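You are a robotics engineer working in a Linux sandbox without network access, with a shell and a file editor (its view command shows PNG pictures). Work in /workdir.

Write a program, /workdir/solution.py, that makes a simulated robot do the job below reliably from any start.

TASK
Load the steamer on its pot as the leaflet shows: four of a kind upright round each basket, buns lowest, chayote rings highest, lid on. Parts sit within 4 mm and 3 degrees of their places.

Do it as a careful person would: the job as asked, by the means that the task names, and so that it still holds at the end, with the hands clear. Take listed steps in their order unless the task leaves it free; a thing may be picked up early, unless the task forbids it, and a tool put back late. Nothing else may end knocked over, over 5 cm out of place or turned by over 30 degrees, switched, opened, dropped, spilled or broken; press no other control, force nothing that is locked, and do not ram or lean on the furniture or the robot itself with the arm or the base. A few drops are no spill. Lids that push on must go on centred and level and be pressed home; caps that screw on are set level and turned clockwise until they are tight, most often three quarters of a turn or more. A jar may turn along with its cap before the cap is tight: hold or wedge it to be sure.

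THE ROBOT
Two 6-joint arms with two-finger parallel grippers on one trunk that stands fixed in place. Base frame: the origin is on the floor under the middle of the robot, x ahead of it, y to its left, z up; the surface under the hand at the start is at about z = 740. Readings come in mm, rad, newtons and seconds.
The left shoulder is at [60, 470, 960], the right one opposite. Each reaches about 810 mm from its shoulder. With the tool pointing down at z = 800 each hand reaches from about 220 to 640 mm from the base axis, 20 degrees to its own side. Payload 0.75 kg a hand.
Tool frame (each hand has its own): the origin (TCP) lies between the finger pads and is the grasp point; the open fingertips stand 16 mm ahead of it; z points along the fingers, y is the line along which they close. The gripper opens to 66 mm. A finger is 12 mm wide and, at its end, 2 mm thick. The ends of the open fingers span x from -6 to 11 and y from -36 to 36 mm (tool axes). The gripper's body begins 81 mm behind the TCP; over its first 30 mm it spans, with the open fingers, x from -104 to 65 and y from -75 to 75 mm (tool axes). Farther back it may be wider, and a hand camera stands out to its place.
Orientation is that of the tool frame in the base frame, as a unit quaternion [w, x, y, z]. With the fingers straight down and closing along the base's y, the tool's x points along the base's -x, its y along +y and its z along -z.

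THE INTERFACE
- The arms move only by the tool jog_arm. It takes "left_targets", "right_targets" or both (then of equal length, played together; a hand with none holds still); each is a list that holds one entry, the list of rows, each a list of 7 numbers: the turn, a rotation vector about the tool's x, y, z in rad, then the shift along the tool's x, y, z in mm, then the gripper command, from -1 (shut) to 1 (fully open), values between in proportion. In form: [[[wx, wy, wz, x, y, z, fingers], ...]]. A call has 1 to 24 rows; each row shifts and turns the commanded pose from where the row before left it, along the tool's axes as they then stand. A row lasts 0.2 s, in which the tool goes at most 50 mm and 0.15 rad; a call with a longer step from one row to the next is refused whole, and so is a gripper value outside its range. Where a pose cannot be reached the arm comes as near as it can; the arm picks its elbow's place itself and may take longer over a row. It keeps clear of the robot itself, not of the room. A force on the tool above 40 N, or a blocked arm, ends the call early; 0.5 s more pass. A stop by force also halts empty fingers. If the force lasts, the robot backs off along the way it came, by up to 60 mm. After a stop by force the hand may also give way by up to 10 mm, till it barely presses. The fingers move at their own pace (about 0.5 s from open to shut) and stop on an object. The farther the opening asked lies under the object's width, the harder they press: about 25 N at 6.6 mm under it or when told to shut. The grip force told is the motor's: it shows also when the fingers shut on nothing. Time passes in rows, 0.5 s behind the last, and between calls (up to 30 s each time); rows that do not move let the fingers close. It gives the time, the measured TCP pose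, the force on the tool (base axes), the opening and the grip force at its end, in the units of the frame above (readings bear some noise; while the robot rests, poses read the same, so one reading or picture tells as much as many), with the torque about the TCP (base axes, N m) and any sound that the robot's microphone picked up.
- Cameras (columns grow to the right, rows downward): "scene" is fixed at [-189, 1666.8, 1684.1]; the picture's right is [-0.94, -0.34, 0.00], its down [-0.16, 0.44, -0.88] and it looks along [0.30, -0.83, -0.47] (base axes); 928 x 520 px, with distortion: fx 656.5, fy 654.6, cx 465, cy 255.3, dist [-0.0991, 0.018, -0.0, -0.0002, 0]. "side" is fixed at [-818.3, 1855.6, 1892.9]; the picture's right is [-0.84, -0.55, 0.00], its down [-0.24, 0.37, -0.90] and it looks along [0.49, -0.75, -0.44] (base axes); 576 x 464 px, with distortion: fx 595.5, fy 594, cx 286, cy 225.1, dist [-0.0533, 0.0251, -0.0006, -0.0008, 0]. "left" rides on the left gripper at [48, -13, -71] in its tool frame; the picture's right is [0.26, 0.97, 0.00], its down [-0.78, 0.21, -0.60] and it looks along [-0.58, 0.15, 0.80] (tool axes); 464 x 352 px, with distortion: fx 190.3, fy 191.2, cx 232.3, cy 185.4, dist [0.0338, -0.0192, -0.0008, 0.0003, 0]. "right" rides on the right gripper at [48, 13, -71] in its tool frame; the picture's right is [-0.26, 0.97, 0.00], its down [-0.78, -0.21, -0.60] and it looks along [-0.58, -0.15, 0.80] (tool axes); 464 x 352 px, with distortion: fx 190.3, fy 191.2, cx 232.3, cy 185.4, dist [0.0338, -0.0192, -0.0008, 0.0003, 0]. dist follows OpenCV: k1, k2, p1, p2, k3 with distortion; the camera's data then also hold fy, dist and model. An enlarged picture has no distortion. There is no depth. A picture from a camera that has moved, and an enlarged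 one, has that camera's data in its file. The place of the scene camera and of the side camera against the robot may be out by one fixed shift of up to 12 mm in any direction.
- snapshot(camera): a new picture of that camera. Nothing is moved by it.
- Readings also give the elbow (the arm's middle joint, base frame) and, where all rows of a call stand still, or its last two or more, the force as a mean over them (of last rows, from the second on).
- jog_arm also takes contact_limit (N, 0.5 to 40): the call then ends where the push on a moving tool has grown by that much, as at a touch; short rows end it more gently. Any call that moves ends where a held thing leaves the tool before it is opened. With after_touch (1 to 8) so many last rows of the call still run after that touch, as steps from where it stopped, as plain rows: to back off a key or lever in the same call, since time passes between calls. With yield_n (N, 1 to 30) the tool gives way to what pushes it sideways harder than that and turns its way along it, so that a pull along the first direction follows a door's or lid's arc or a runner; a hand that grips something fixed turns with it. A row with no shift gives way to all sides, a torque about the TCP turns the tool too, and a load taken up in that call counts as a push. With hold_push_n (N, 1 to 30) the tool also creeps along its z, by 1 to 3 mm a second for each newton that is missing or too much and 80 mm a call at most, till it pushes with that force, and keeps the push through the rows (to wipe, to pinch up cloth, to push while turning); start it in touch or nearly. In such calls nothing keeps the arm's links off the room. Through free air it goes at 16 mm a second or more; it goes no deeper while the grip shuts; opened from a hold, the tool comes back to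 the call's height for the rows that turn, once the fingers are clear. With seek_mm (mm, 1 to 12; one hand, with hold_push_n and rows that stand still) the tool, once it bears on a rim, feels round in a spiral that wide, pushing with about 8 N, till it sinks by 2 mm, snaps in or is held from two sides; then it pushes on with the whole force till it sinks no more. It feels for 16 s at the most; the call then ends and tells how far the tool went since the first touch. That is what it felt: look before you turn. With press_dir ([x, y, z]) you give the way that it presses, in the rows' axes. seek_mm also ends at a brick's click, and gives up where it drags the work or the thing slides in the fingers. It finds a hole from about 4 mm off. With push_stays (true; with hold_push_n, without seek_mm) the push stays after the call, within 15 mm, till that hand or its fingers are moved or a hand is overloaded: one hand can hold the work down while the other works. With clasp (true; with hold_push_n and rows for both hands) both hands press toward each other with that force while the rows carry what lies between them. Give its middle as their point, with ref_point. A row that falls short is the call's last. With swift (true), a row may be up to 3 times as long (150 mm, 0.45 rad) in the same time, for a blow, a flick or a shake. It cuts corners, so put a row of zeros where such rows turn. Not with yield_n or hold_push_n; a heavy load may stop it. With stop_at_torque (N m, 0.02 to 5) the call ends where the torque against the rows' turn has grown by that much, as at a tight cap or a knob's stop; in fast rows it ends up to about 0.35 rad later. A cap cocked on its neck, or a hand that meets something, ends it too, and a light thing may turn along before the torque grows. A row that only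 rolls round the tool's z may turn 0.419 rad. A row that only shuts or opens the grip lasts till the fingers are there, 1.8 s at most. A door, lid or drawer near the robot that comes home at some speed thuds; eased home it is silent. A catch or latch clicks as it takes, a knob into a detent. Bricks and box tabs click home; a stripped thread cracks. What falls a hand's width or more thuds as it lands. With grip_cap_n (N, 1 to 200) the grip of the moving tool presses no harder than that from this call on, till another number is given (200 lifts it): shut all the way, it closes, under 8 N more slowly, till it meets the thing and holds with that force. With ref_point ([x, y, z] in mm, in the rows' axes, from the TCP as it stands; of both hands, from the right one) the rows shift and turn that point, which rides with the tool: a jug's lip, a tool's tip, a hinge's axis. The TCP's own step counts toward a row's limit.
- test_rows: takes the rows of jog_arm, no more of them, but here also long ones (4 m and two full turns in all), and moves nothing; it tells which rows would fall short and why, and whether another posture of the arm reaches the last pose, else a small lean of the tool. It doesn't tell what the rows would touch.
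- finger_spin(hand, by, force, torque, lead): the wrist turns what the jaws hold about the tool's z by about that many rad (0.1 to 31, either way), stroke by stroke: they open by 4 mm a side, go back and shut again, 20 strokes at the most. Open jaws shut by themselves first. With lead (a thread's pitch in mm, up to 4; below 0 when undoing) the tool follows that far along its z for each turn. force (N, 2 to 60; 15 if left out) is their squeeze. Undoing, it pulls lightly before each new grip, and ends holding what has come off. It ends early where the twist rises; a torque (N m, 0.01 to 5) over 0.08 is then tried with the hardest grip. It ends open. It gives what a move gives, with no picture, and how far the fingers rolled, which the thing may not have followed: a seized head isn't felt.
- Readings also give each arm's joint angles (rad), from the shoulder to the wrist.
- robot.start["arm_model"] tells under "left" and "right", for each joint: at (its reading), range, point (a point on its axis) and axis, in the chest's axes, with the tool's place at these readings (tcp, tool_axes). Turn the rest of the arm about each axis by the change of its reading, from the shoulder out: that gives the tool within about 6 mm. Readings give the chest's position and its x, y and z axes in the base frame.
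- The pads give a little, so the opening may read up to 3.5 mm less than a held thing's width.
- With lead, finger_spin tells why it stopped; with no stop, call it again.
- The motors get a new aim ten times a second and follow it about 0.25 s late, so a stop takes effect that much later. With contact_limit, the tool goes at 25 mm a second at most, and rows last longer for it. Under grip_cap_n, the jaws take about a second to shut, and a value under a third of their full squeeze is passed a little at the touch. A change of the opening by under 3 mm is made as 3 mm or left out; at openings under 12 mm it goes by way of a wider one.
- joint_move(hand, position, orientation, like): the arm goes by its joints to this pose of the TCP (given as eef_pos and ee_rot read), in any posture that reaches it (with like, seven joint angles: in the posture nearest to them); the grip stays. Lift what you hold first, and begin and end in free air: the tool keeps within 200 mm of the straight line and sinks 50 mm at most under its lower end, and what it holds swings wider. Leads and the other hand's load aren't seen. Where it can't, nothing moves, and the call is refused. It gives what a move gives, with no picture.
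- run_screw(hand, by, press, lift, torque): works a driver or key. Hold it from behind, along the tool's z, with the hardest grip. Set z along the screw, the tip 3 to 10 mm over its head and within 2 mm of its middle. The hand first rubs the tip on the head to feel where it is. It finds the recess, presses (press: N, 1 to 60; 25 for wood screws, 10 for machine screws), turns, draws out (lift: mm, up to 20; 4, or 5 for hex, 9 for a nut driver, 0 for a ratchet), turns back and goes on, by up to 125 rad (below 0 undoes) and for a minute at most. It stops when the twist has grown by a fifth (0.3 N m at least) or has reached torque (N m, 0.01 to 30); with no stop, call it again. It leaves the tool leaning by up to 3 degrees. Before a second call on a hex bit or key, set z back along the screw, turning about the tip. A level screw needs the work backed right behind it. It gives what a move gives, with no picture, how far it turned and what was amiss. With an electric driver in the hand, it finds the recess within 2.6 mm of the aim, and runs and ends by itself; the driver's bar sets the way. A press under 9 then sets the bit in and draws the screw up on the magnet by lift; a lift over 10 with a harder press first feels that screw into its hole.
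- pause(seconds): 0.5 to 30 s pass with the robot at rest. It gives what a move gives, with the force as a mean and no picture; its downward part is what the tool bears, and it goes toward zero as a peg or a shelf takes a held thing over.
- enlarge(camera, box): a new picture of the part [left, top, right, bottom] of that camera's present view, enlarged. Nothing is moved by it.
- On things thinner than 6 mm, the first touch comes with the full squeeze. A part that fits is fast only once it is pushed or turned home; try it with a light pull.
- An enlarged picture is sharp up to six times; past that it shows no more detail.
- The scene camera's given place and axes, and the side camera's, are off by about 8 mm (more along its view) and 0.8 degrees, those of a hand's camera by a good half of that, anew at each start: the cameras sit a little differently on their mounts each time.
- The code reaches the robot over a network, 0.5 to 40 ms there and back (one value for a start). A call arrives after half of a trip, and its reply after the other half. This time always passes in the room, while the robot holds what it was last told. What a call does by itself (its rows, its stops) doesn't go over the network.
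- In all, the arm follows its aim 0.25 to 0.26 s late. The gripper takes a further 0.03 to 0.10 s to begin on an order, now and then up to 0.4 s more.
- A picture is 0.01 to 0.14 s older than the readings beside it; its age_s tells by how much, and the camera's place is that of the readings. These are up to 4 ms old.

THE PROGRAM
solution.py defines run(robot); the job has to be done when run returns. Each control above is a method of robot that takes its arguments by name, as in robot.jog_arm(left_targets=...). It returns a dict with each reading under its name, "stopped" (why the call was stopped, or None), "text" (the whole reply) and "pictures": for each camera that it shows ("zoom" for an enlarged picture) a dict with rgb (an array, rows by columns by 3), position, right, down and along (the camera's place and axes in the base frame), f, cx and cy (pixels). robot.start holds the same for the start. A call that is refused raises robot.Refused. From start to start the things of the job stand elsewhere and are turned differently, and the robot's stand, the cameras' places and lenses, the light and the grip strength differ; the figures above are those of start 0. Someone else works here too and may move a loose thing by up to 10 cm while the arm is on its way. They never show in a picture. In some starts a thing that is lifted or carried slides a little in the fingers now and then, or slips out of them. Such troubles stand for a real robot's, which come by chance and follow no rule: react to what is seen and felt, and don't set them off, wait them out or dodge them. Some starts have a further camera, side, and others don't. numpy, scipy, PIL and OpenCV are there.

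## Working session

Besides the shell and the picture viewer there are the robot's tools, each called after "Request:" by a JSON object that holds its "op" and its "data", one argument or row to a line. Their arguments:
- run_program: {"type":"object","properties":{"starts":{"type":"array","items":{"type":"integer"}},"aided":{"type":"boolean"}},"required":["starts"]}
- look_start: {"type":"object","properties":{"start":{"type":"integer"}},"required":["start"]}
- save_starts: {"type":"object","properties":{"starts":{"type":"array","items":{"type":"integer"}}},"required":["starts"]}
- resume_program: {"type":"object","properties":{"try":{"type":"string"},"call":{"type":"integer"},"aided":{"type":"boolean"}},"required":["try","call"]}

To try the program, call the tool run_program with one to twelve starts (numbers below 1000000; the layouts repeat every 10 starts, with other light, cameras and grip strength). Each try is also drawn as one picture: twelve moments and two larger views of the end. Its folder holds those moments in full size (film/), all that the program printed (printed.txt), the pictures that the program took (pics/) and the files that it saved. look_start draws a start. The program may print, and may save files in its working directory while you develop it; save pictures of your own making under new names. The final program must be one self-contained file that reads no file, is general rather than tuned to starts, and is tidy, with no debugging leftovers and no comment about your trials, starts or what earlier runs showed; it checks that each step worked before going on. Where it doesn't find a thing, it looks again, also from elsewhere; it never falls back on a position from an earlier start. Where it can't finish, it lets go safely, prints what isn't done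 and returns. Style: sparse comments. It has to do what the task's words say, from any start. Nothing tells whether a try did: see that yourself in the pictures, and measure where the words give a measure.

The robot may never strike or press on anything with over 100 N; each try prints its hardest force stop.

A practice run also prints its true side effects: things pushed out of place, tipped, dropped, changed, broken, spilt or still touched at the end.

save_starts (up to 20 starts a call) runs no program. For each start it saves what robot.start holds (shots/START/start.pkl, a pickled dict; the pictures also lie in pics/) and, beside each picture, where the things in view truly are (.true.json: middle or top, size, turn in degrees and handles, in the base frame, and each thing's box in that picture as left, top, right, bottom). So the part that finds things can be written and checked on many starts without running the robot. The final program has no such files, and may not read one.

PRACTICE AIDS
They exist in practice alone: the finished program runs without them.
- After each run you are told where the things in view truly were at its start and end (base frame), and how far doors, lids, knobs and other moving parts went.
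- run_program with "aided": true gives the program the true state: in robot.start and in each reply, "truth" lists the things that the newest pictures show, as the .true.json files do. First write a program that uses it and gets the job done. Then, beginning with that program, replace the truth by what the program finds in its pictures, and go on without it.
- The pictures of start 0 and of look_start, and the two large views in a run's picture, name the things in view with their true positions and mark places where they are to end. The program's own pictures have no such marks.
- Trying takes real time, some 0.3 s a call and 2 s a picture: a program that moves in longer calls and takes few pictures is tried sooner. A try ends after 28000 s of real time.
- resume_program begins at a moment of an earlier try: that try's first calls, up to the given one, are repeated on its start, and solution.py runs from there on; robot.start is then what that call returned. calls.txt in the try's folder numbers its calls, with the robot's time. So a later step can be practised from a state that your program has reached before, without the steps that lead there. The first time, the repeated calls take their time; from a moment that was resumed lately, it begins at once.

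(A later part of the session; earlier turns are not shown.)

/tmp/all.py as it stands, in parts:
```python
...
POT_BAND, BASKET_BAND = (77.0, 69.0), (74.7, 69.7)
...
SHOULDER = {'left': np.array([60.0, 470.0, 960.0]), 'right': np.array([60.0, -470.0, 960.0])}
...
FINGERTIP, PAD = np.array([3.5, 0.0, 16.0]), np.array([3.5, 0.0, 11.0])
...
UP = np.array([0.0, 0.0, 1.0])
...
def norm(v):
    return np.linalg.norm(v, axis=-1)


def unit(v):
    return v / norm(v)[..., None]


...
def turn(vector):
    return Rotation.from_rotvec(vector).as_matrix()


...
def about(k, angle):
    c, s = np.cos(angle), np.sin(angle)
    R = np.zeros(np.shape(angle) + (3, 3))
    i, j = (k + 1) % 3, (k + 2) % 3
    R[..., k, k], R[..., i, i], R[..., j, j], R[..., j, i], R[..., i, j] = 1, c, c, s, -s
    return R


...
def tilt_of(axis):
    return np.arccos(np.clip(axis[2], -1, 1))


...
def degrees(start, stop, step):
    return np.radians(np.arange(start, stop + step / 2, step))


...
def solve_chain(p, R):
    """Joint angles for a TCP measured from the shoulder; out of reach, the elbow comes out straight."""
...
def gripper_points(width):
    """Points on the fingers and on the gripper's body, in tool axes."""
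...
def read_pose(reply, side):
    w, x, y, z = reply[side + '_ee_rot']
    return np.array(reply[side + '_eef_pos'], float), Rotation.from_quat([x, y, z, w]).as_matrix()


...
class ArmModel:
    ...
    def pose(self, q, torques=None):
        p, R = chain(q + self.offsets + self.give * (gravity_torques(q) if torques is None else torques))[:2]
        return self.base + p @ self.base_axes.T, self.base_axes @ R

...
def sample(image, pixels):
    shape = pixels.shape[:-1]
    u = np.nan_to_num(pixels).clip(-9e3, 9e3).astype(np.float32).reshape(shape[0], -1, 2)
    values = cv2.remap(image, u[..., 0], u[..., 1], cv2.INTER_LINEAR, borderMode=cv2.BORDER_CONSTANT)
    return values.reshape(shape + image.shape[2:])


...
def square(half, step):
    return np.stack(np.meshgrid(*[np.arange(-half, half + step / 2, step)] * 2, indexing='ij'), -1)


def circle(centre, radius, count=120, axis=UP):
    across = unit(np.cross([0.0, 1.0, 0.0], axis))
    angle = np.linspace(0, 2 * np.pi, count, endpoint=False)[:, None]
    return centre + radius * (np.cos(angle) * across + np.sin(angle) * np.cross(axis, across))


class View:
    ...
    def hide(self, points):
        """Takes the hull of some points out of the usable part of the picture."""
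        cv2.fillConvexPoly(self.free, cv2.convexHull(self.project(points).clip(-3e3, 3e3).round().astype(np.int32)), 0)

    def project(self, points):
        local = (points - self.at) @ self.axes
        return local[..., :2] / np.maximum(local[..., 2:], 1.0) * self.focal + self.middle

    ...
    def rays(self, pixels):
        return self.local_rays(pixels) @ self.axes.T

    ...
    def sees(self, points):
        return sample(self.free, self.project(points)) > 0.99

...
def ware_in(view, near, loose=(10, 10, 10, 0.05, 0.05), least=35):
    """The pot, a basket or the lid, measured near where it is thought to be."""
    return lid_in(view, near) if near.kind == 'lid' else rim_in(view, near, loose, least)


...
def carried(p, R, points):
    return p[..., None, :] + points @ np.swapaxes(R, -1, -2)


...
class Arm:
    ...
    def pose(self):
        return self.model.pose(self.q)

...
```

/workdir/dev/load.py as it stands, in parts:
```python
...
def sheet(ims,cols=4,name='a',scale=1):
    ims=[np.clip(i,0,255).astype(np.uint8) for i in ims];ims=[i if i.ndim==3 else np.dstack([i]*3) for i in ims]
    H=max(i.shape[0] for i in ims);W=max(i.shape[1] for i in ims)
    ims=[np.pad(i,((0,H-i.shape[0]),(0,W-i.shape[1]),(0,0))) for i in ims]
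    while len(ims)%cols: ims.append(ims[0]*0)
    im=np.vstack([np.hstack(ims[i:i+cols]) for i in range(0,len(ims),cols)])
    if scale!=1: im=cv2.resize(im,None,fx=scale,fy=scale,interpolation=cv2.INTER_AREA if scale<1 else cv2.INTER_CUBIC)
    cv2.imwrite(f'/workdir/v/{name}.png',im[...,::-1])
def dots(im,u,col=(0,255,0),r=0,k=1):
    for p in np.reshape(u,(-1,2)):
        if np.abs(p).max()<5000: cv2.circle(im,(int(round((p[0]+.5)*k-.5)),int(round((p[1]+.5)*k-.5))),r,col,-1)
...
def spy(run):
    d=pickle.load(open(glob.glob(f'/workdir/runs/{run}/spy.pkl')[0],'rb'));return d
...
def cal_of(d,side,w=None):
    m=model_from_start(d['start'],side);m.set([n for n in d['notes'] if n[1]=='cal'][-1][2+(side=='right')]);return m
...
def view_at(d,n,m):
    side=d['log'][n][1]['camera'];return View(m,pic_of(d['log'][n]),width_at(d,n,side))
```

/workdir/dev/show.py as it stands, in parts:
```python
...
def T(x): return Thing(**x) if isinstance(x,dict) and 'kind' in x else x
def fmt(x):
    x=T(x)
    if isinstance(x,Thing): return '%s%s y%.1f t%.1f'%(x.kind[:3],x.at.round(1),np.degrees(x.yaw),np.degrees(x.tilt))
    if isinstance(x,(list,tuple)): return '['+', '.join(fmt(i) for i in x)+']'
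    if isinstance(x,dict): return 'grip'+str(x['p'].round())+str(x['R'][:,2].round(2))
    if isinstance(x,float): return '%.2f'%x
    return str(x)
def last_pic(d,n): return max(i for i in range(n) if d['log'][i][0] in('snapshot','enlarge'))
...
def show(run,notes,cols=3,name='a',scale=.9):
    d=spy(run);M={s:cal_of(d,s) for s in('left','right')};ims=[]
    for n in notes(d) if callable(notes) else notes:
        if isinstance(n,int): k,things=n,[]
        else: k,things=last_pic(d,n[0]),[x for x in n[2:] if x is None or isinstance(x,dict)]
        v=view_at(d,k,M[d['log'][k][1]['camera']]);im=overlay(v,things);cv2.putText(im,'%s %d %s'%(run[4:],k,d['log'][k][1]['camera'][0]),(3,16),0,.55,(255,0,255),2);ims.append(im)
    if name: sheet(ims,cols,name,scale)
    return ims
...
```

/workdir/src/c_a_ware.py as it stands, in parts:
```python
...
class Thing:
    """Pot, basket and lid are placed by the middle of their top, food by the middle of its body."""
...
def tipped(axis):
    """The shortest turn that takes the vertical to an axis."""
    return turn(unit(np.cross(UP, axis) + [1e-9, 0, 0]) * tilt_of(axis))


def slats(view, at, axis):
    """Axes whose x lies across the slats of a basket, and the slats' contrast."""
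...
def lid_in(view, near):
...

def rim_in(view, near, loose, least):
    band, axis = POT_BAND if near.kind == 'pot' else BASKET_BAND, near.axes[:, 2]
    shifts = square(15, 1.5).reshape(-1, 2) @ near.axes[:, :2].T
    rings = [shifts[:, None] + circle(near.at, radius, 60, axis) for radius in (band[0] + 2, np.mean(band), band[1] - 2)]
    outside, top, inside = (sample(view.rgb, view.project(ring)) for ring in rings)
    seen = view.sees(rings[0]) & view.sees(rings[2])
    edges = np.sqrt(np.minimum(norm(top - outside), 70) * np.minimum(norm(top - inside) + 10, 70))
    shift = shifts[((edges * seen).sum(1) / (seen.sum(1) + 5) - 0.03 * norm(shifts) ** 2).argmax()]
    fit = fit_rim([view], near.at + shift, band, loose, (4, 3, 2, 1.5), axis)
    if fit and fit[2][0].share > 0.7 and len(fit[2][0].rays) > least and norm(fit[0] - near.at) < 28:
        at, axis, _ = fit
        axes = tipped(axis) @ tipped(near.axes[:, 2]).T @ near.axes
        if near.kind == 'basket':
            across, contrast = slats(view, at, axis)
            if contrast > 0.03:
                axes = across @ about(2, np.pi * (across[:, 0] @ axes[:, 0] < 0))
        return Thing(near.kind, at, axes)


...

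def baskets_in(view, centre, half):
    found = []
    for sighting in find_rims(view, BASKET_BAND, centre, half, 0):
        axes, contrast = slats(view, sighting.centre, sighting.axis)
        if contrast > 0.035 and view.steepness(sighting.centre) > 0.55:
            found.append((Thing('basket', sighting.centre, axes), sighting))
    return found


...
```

View /workdir/v/a.png

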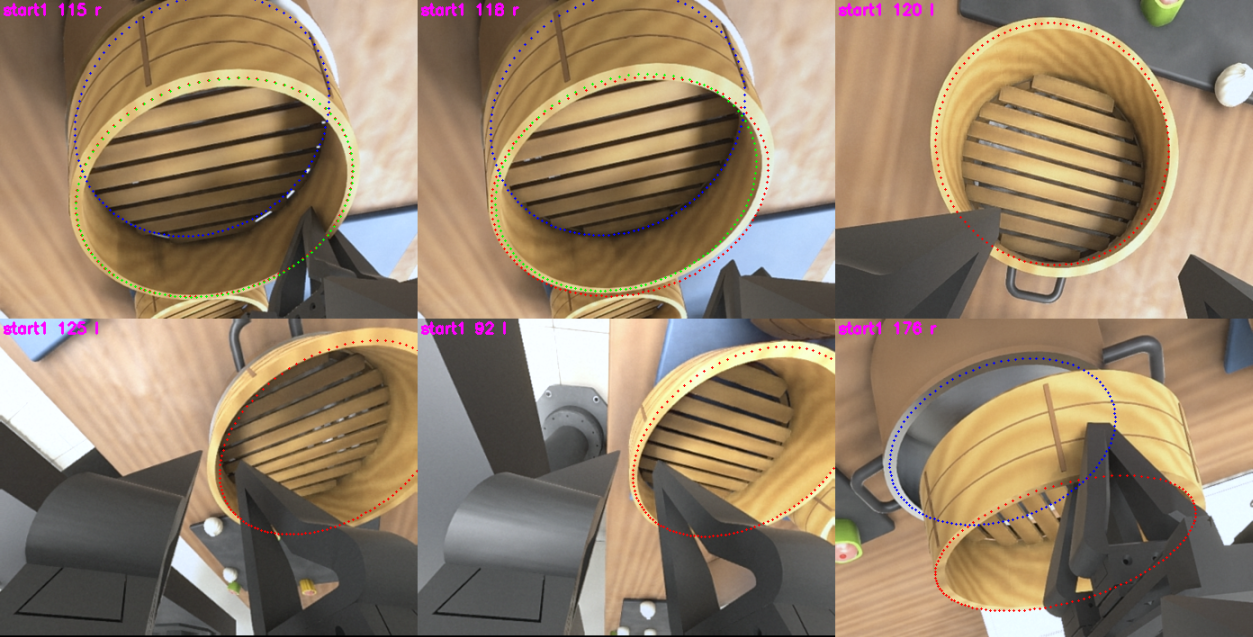

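```bash
cd /workdir && cat > /tmp/x12.py <<'E'
exec(open('/workdir/dev/show.py').read().split("if __name__")[0])
_f=fit_rim;got=[]
def fit_rim(*a,**k):
    r=_f(*a,**k);got.append((round(r[2][0].share,2),len(r[2][0].rays)) if r else (0,0));return r
cases=[]
for run in sorted(glob.glob('/workdir/runs/020_*')+glob.glob('/workdir/runs/017_*')):
    run=run.split('/')[-1];d=spy(run);M={s:cal_of(d,s) for s in('left','right')};out={'watch':[],'hover':[]}
    for n in d['notes']:
        if n[1] in('watch','hover'):
            near=T(n[2] if n[1]=='watch' else n[3])
            if near.kind!='basket': continue
            k=last_pic(d,n[0])
            if n[1]=='watch' and d['log'][k][1]['camera']=='left': k-=1
            v=view_at(d,k,M[d['log'][k][1]['camera']]);tr=d['log'][k][2].get('truth') or []
            if n[1]=='watch':
                r=[e[2] for e in d['log'][:k] if isinstance(e[2],dict) and 'left_eef_pos' in e[2]][-1];p,R=read_pose(r,'left');p,R=M['left'].pose(solve_chain(p-SHOULDER['left'],R))
                for part in gripper_points(r['left_gripper_width']+6): v.hide(carried(p,R,part))
            s=ware_in(v,near) if n[1]=='watch' else ware_in(v,near,(6,6,1,.004,.004),10)
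            out[n[1]].append('%.2f'%got[-1][0]+('/%d'%got[-1][1] if n[1]=='hover' or got[-1][0]<.85 else '')+('@%d'%n[0] if got[-1][0]<.85 else ''))
    print(run,'W',*[x for x in out['watch'] if '@' in x],'(%d)'%len(out['watch']),'H',*out['hover'])
E
python3 /tmp/x12.py
```

```text
017_start0 W 0.81/70@544 0.64/74@564 (18) H 1.00/18 1.00/17 0.94/16
017_start1 W 0.61/73@97 0.81/97@666 (15) H 1.00/18 1.00/40 0.86/36
017_start2 W 0.79/95@292 0.84/81@509 0.52/62@543 (23) H 1.00/29 1.00/80 0.46/36@300 0.84/61@308 1.00/27
017_start3 W 0.80/83@95 0.43/52@107 (5) H 0.25/6@75 0.96/22
017_start4 W 0.83/80@81 0.82/84@88 (5) H 1.00/16
017_start5 W 0.83/79@338 0.82/99@644 (16) H 1.00/22 1.00/22 0.97/67
017_start6 W 0.50/60@287 0.83/72@474 0.84/74@478 (15) H 0.57/24@97 0.96/26 0.98/58 1.00/30
017_start7 W (7) H 0.98/54
017_start8 W 0.83/75@549 0.47/56@568 (18) H 0.44/7@78 0.49/19@85 0.94/16 1.00/28 1.00/39
017_start9 W 0.84/101@116 0.52/63@269 (19) H 0.64/9@78 0.96/50 0.98/55 1.00/15
020_start0 W 0.84/79@514 0.80/76@522 (18) H 1.00/18 1.00/17 1.00/18
020_start1 W 0.60/72@119 0.81/26@177 (6) H 1.00/18 0.40/16@93 1.00/17 0.53/20@126 0.50/20@135 0.59/27@144 0.37/14@156 0.59/10@164 0.93/39
020_start2 W 0.78/94@322 0.83/80@334 0.80/78@551 0.84/85@569 0.74/89@572 (20) H 0.97/28 1.00/25 0.92/24 0.96/26
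020_start3 W 0.81/97@99 (15) H 0.96/22 0.95/61 1.00/58
020_start4 W 0.83/80@83 0.82/77@89 0.51/47@559 0.48/58@575 (15) H 1.00/15 1.00/16 1.00/16
020_start5 W 0.56/67@108 0.77/75@295 0.63/58@527 0.80/84@529 0.81/87@537 0.57/68@543 (18) H 1.00/22 1.00/22 0.98/64
020_start6 W 0.55/66@277 0.78/68@467 0.81/73@472 0.84/75@476 0.83/86@479 (15) H 0.78/31@96 0.98/58 1.00/26
020_start7 W 0.00/0@86 0.63/41@107 0.61/73@143 0.00/0@345 0.84/90@389 0.50/60@400 (19) H 0.98/54 0.98/50 0.91/51 0.92/55 0.54/32@359 1.00/19 1.00/18
020_start8 W 0.55/66@332 (16) H 0.73/11@78 0.97/28 0.95/37
020_start9 W 0.47/56@171 0.59/71@430 (31) H 0.60/9@78 1.00/58 0.96/55 1.00/50 1.00/15
```

```bash
cd /workdir && cat > /tmp/x13.py <<'E'
exec(open('/workdir/dev/show.py').read().split("if __name__")[0])
_f=fit_rim;got=[]
def fit_rim(*a,**k):
    r=_f(*a,**k);got.append((a[1],r));return r
ims=[]
for run,k0 in [('020_start1',93),('020_start9',78),('017_start3',75),('017_start8',78),('017_start8',85),('017_start6',97)]:
    d=spy(run);M={s:cal_of(d,s) for s in('left','right')}
    n=[n for n in d['notes'] if n[0]==k0 and n[1]=='hover'][0];near=T(n[3]);k=last_pic(d,n[0]);v=view_at(d,k,M['left'])
    ware_in(v,near,(6,6,1,.004,.004),10);c,r=got[-1]
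    im=cv2.resize((v.rgb*(.6+.4*v.free[...,None])).clip(0,255).astype(np.uint8),None,fx=2,fy=2,interpolation=cv2.INTER_CUBIC)
    for rad in BASKET_BAND: dots(im,v.project(circle(near.at,rad,120,near.axes[:,2])),(255,0,0),1,2)
    if r:
        for rad in BASKET_BAND: dots(im,v.project(circle(r[0],rad,120,r[1])),(0,0,255),1,2)
        dots(im,r[2][0].rays[:,:2]*v.focal+v.middle,(0,255,0),2,2)
    print(run,k0,c-near.at,r and r[0]-near.at,r and r[2][0].share)
    u=v.project(near.at);ims.append(im[:440,-520:] if u[0]>232 else im[:440,:520])
sheet(ims,3,'a',.83)
E
python3 /tmp/x13.py
```

```text
020_start1 93 [ 1.76 -7.88  0.03] [-0.96 -6.62  0.05] 0.4
020_start9 78 [-4.12 10.65  0.09] [-6.29 10.96  0.15] 0.6
017_start3 75 [ 0.18  2.99 -0.  ] [-3.3   0.36  0.03] 0.25
017_start8 78 [ 3.14  1.19 -0.  ] [ 5.3   1.96 -0.13] 0.4375
017_start8 85 [ 2.4  -6.27  0.01] [-1.5  -6.52  1.1 ] 0.48717948717948717
017_start6 97 [ 4.53 -1.42 -0.04] [ 2.28 -4.33 -1.76] 0.5714285714285714
```

View /workdir/v/a.png

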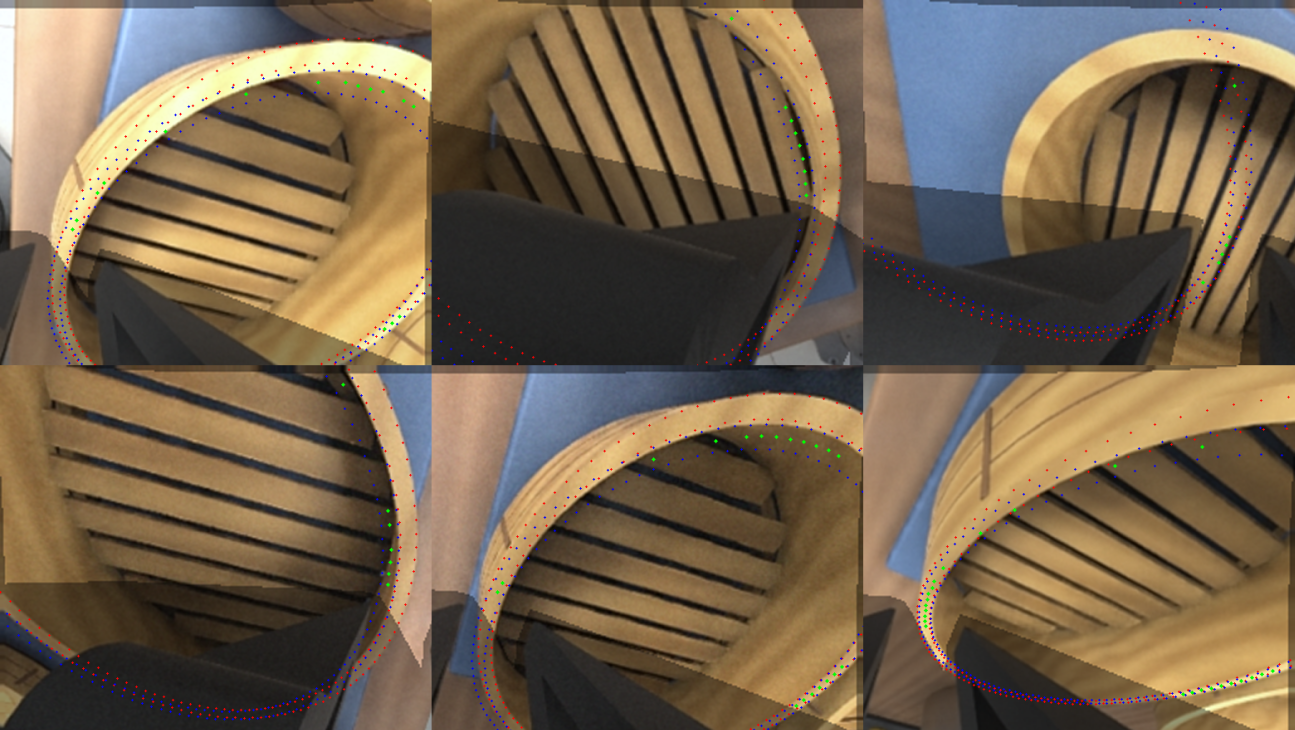

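```bash
cd /workdir && python3 - <<'E'
def sub(f,a,b,c=1):
    s=open(f).read();assert s.count(a)>=1,(f,a);open(f,'w').write(s.replace(a,b) if c==0 else s.replace(a,b,c))
def between(f,a,b,new):
    s=open(f).read();i=s.index(a);j=s.index(b,i);open(f,'w').write(s[:i]+new+s[j:])
f='src/c_a_ware.py'
between(f,'def rim_in','def baskets_in','''def rim_shift(view, near, band):
    """The shift along its plane that best puts a rim on the picture's edges."""
    shifts = square(15, 1.5).reshape(-1, 2) @ near.axes[:, :2].T
    rings = [shifts[:, None] + circle(near.at, radius, 60, near.axes[:, 2]) for radius in (band[0] + 2, np.mean(band), band[1] - 2)]
    outside, top, inside = (sample(view.rgb, view.project(ring)) for ring in rings)
    seen = view.sees(rings[0]) & view.sees(rings[2])
    edges = np.sqrt(np.minimum(norm(top - outside), 70) * np.minimum(norm(top - inside) + 10, 70))
    return shifts[((edges * seen).sum(1) / (seen.sum(1) + 5) - 0.03 * norm(shifts) ** 2).argmax()]


def rim_in(view, guesses, loose, least):
    kind, best = guesses[0].kind, None
    band = POT_BAND if kind == 'pot' else BASKET_BAND
    for near, shifted in itertools.product(guesses, (False, True)):
        fit = fit_rim([view], near.at + (rim_shift(view, near, band) if shifted else 0), band, loose, (4, 3, 2, 1.5), near.axes[:, 2])
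        if fit and len(fit[2][0].rays) > least and norm(fit[0] - near.at) < 28 and fit[2][0].share > (best.share if best else 0.68):
            best = fit[2][0]
            if best.share > 0.9:
                break
    if best:
        axes = tipped(best.axis) @ tipped(guesses[0].axes[:, 2]).T @ guesses[0].axes
        if kind == 'basket':
            across, contrast = slats(view, best.centre, best.axis)
            if contrast > 0.03:
                axes = across @ about(2, np.pi * (across[:, 0] @ axes[:, 0] < 0))
        return Thing(kind, best.centre, axes)


def ware_in(view, guesses, loose=(10, 10, 10, 0.05, 0.05), least=35):
    """The pot, a basket or the lid, measured near one of the poses that it is thought to have."""
    if guesses[0].kind == 'lid':
        return next(filter(None, (lid_in(view, near) for near in guesses)), None)
    return rim_in(view, guesses, loose, least)


''')
E
cat > /tmp/x12.py <<'E'
exec(open('/workdir/dev/show.py').read().split("if __name__")[0])
_f=fit_rim;got=[]
def fit_rim(*a,**k):
    r=_f(*a,**k);got.append((round(r[2][0].share,2),len(r[2][0].rays)) if r else (0,0));return r
for run in sorted(glob.glob('/workdir/runs/020_*')+glob.glob('/workdir/runs/017_*')):
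    run=run.split('/')[-1];d=spy(run);M={s:cal_of(d,s) for s in('left','right')};out={'watch':[],'hover':[]}
    for n in d['notes']:
        if n[1] in('watch','hover'):
            near,old=[T(x) for x in (n[2:4] if n[1]=='watch' else n[3:5])]
            if near.kind!='basket': continue
            k=last_pic(d,n[0]);got.clear()
            if n[1]=='watch' and d['log'][k][1]['camera']=='left': k-=1
            v=view_at(d,k,M[d['log'][k][1]['camera']])
            if n[1]=='watch':
                r=[e[2] for e in d['log'][:k] if isinstance(e[2],dict) and 'left_eef_pos' in e[2]][-1];p,R=read_pose(r,'left');p,R=M['left'].pose(solve_chain(p-SHOULDER['left'],R))
                for part in gripper_points(r['left_gripper_width']+6): v.hide(carried(p,R,part))
                pad=p+R@PAD;hinge=unit(np.cross(UP,near.at-pad))
                swings = [np.zeros(3)] + [angle * axis for axis in (hinge, R[:, 1]) for angle in (0.12, -0.12, 0.24)]
                G=[Thing('basket', pad + turn(swing) @ (near.at - pad) - drop * UP, turn(swing) @ near.axes) for swing in swings for drop in (0, 5, 12)]
            s=ware_in(v,G) if n[1]=='watch' else ware_in(v,[near],(6,6,1,.004,.004),10)
            b=max(got);dd=norm(s.at-old.at) if s and old else -1
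            if b[0]<.85 or dd>1 or dd<0: out[n[1]].append('@%d:%.2f/%d'%(n[0],*b)+(' d%.1f'%dd if dd>=0 else ' new' if s else ' NONE'))
    print(run,'W',*out['watch'],'H',*out['hover'])
E
python3 /tmp/x12.py
```

```text
017_start0 W @544:0.83/71 d0.0 H
017_start1 W @666:0.82/98 d0.0 H
017_start2 W @292:0.82/99 d0.0 @509:0.84/81 d0.4 @543:0.78/93 d4.2 H @300:0.91/64 new @308:0.84/61 d0.1
017_start3 W @95:0.82/85 d0.0 H @75:0.40/10 NONE
017_start4 W @81:0.84/81 d0.0 H
017_start5 W H
017_start6 W @474:0.86/78 d5.0 H @97:0.79/31 new
017_start7 W H
017_start8 W @113:0.88/79 d1.4 @549:0.84/76 d0.1 H @78:1.00/16 new @85:0.88/35 new
017_start9 W H @78:1.00/14 new
020_start0 W @522:0.84/80 d0.4 H
020_start1 W @119:0.92/111 d10.0 @177:0.92/11 NONE H @93:0.82/33 new @126:0.53/20 NONE @135:0.58/21 NONE @144:0.59/27 NONE @156:0.56/20 NONE @164:0.59/10 NONE
020_start2 W @322:0.82/98 d0.0 @334:0.84/81 d0.0 @350:0.88/106 d1.7 @572:0.78/93 d0.2 H
020_start3 W @99:0.84/101 d0.0 H
020_start4 W @83:0.84/81 d0.0 @575:0.77/92 d0.3 H
020_start5 W @295:0.80/78 d0.1 @527:0.76/74 d1.1 @529:0.83/87 d0.0 @537:0.83/89 d0.1 @543:0.83/100 d0.0 H
020_start6 W @467:0.84/75 d0.4 @472:0.91/84 d1.6 @476:0.84/75 d0.0 H @96:0.79/31 d1.1
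020_start7 W @86:0.72/18 NONE @107:0.79/11 NONE @345:0.80/20 NONE H @359:0.54/32 NONE
020_start8 W H @78:1.00/16 d5.6
020_start9 W H @78:1.00/16 new
```

```bash
cd /workdir && cat > /tmp/x14.py <<'E'
exec(open('/workdir/dev/show.py').read().split("if __name__")[0])
_f=fit_rim;got=[]
def fit_rim(*a,**k):
    r=_f(*a,**k);got.append(r);return r
ims=[]
for run,k0 in [('017_start2',543),('017_start6',474),('020_start6',472),('020_start7',86),('020_start7',107),('020_start7',345)]:
    d=spy(run);M={s:cal_of(d,s) for s in('left','right')}
    n=[n for n in d['notes'] if n[0]==k0 and n[1]=='watch'][0];near,old=T(n[2]),T(n[3]);k=last_pic(d,n[0]);v=view_at(d,k,M['right']);got.clear()
    r=[e[2] for e in d['log'][:k] if isinstance(e[2],dict) and 'left_eef_pos' in e[2]][-1];p,R=read_pose(r,'left');p,R=M['left'].pose(solve_chain(p-SHOULDER['left'],R))
    for part in gripper_points(r['left_gripper_width']+6): v.hide(carried(p,R,part))
    pad=p+R@PAD;hinge=unit(np.cross(UP,near.at-pad))
    swings = [np.zeros(3)] + [angle * axis for axis in (hinge, R[:, 1]) for angle in (0.12, -0.12, 0.24)]
    G=[Thing('basket', pad + turn(swing) @ (near.at - pad) - drop * UP, turn(swing) @ near.axes) for swing in swings for drop in (0, 5, 12)]
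    s=ware_in(v,G)
    im=(v.rgb*(.6+.4*v.free[...,None])).clip(0,255).astype(np.uint8)
    for t,col in ((old or near,(255,0,0)),(s,(0,0,255))):
        if t: dots(im,v.project(circle(t.at,72.2,120,t.axes[:,2])),col,1)
    ims.append(im);seen=[]
    print(run,k0,'old',fmt(old),'new',fmt(s))
    for g in sorted([g for g in got if g],key=lambda g:-g[2][0].share):
        if g[2][0].share>.66 and all(norm(g[0]-x)>1.5 for x in seen): seen.append(g[0]);print('    ',g[0].round(1),'t%.1f'%np.degrees(tilt_of(g[1])),'%.2f'%g[2][0].share,len(g[2][0].rays),'%.0f'%g[2][0].weights.sum())
sheet(ims,3,'a',.93)
E
python3 /tmp/x14.py
```

```text
017_start2 543 old bas[509.6  90.  954.1] y72.8 t0.1 new bas[510.2  92.2 950.6] y74.3 t1.7
     [510.2  92.2 950.6] t1.7 0.78 93 77
     [509.6  89.9 954.2] t0.1 0.75 90 81
017_start6 474 old bas[507.7 -44.4 971.3] y-89.4 t3.2 new bas[508.9 -42.2 966.9] y-91.4 t1.8
     [508.9 -42.2 966.9] t1.8 0.86 78 61
     [507.5 -44.7 971.9] t3.4 0.83 72 61
     [509.3 -41.4 964.9] t2.2 0.70 64 52
020_start6 472 old bas[511.  -43.9 964.9] y-91.0 t1.8 new bas[511.4 -43.3 963.5] y-91.7 t1.4
     [511.4 -43.3 963.5] t1.4 0.91 84 66
     [511.  -43.9 964.9] t1.8 0.81 73 64
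     [510.2 -46.  966.7] t2.0 0.70 62 49
     [512.1 -48.1 977.8] t6.0 0.67 47 51
020_start7 86 old None new None
     [364.2 106.  891.4] t26.5 0.72 18 13
020_start7 107 old None new None
     [ 388.  -171.1 1100.2] t25.8 0.79 11 19
     [365.7 121.7 903.4] t10.2 0.67 43 18
     [364.7 121.9 898. ] t4.7 0.67 44 18
020_start7 345 old None new None
     [365.4 123.8 965.1] t37.6 0.80 20 12
     [363.5 123.7 963.9] t33.3 0.76 19 12
     [361.6 121.6 966. ] t32.9 0.75 18 11
     [361.3 123.2 963.9] t32.3 0.72 18 11
```

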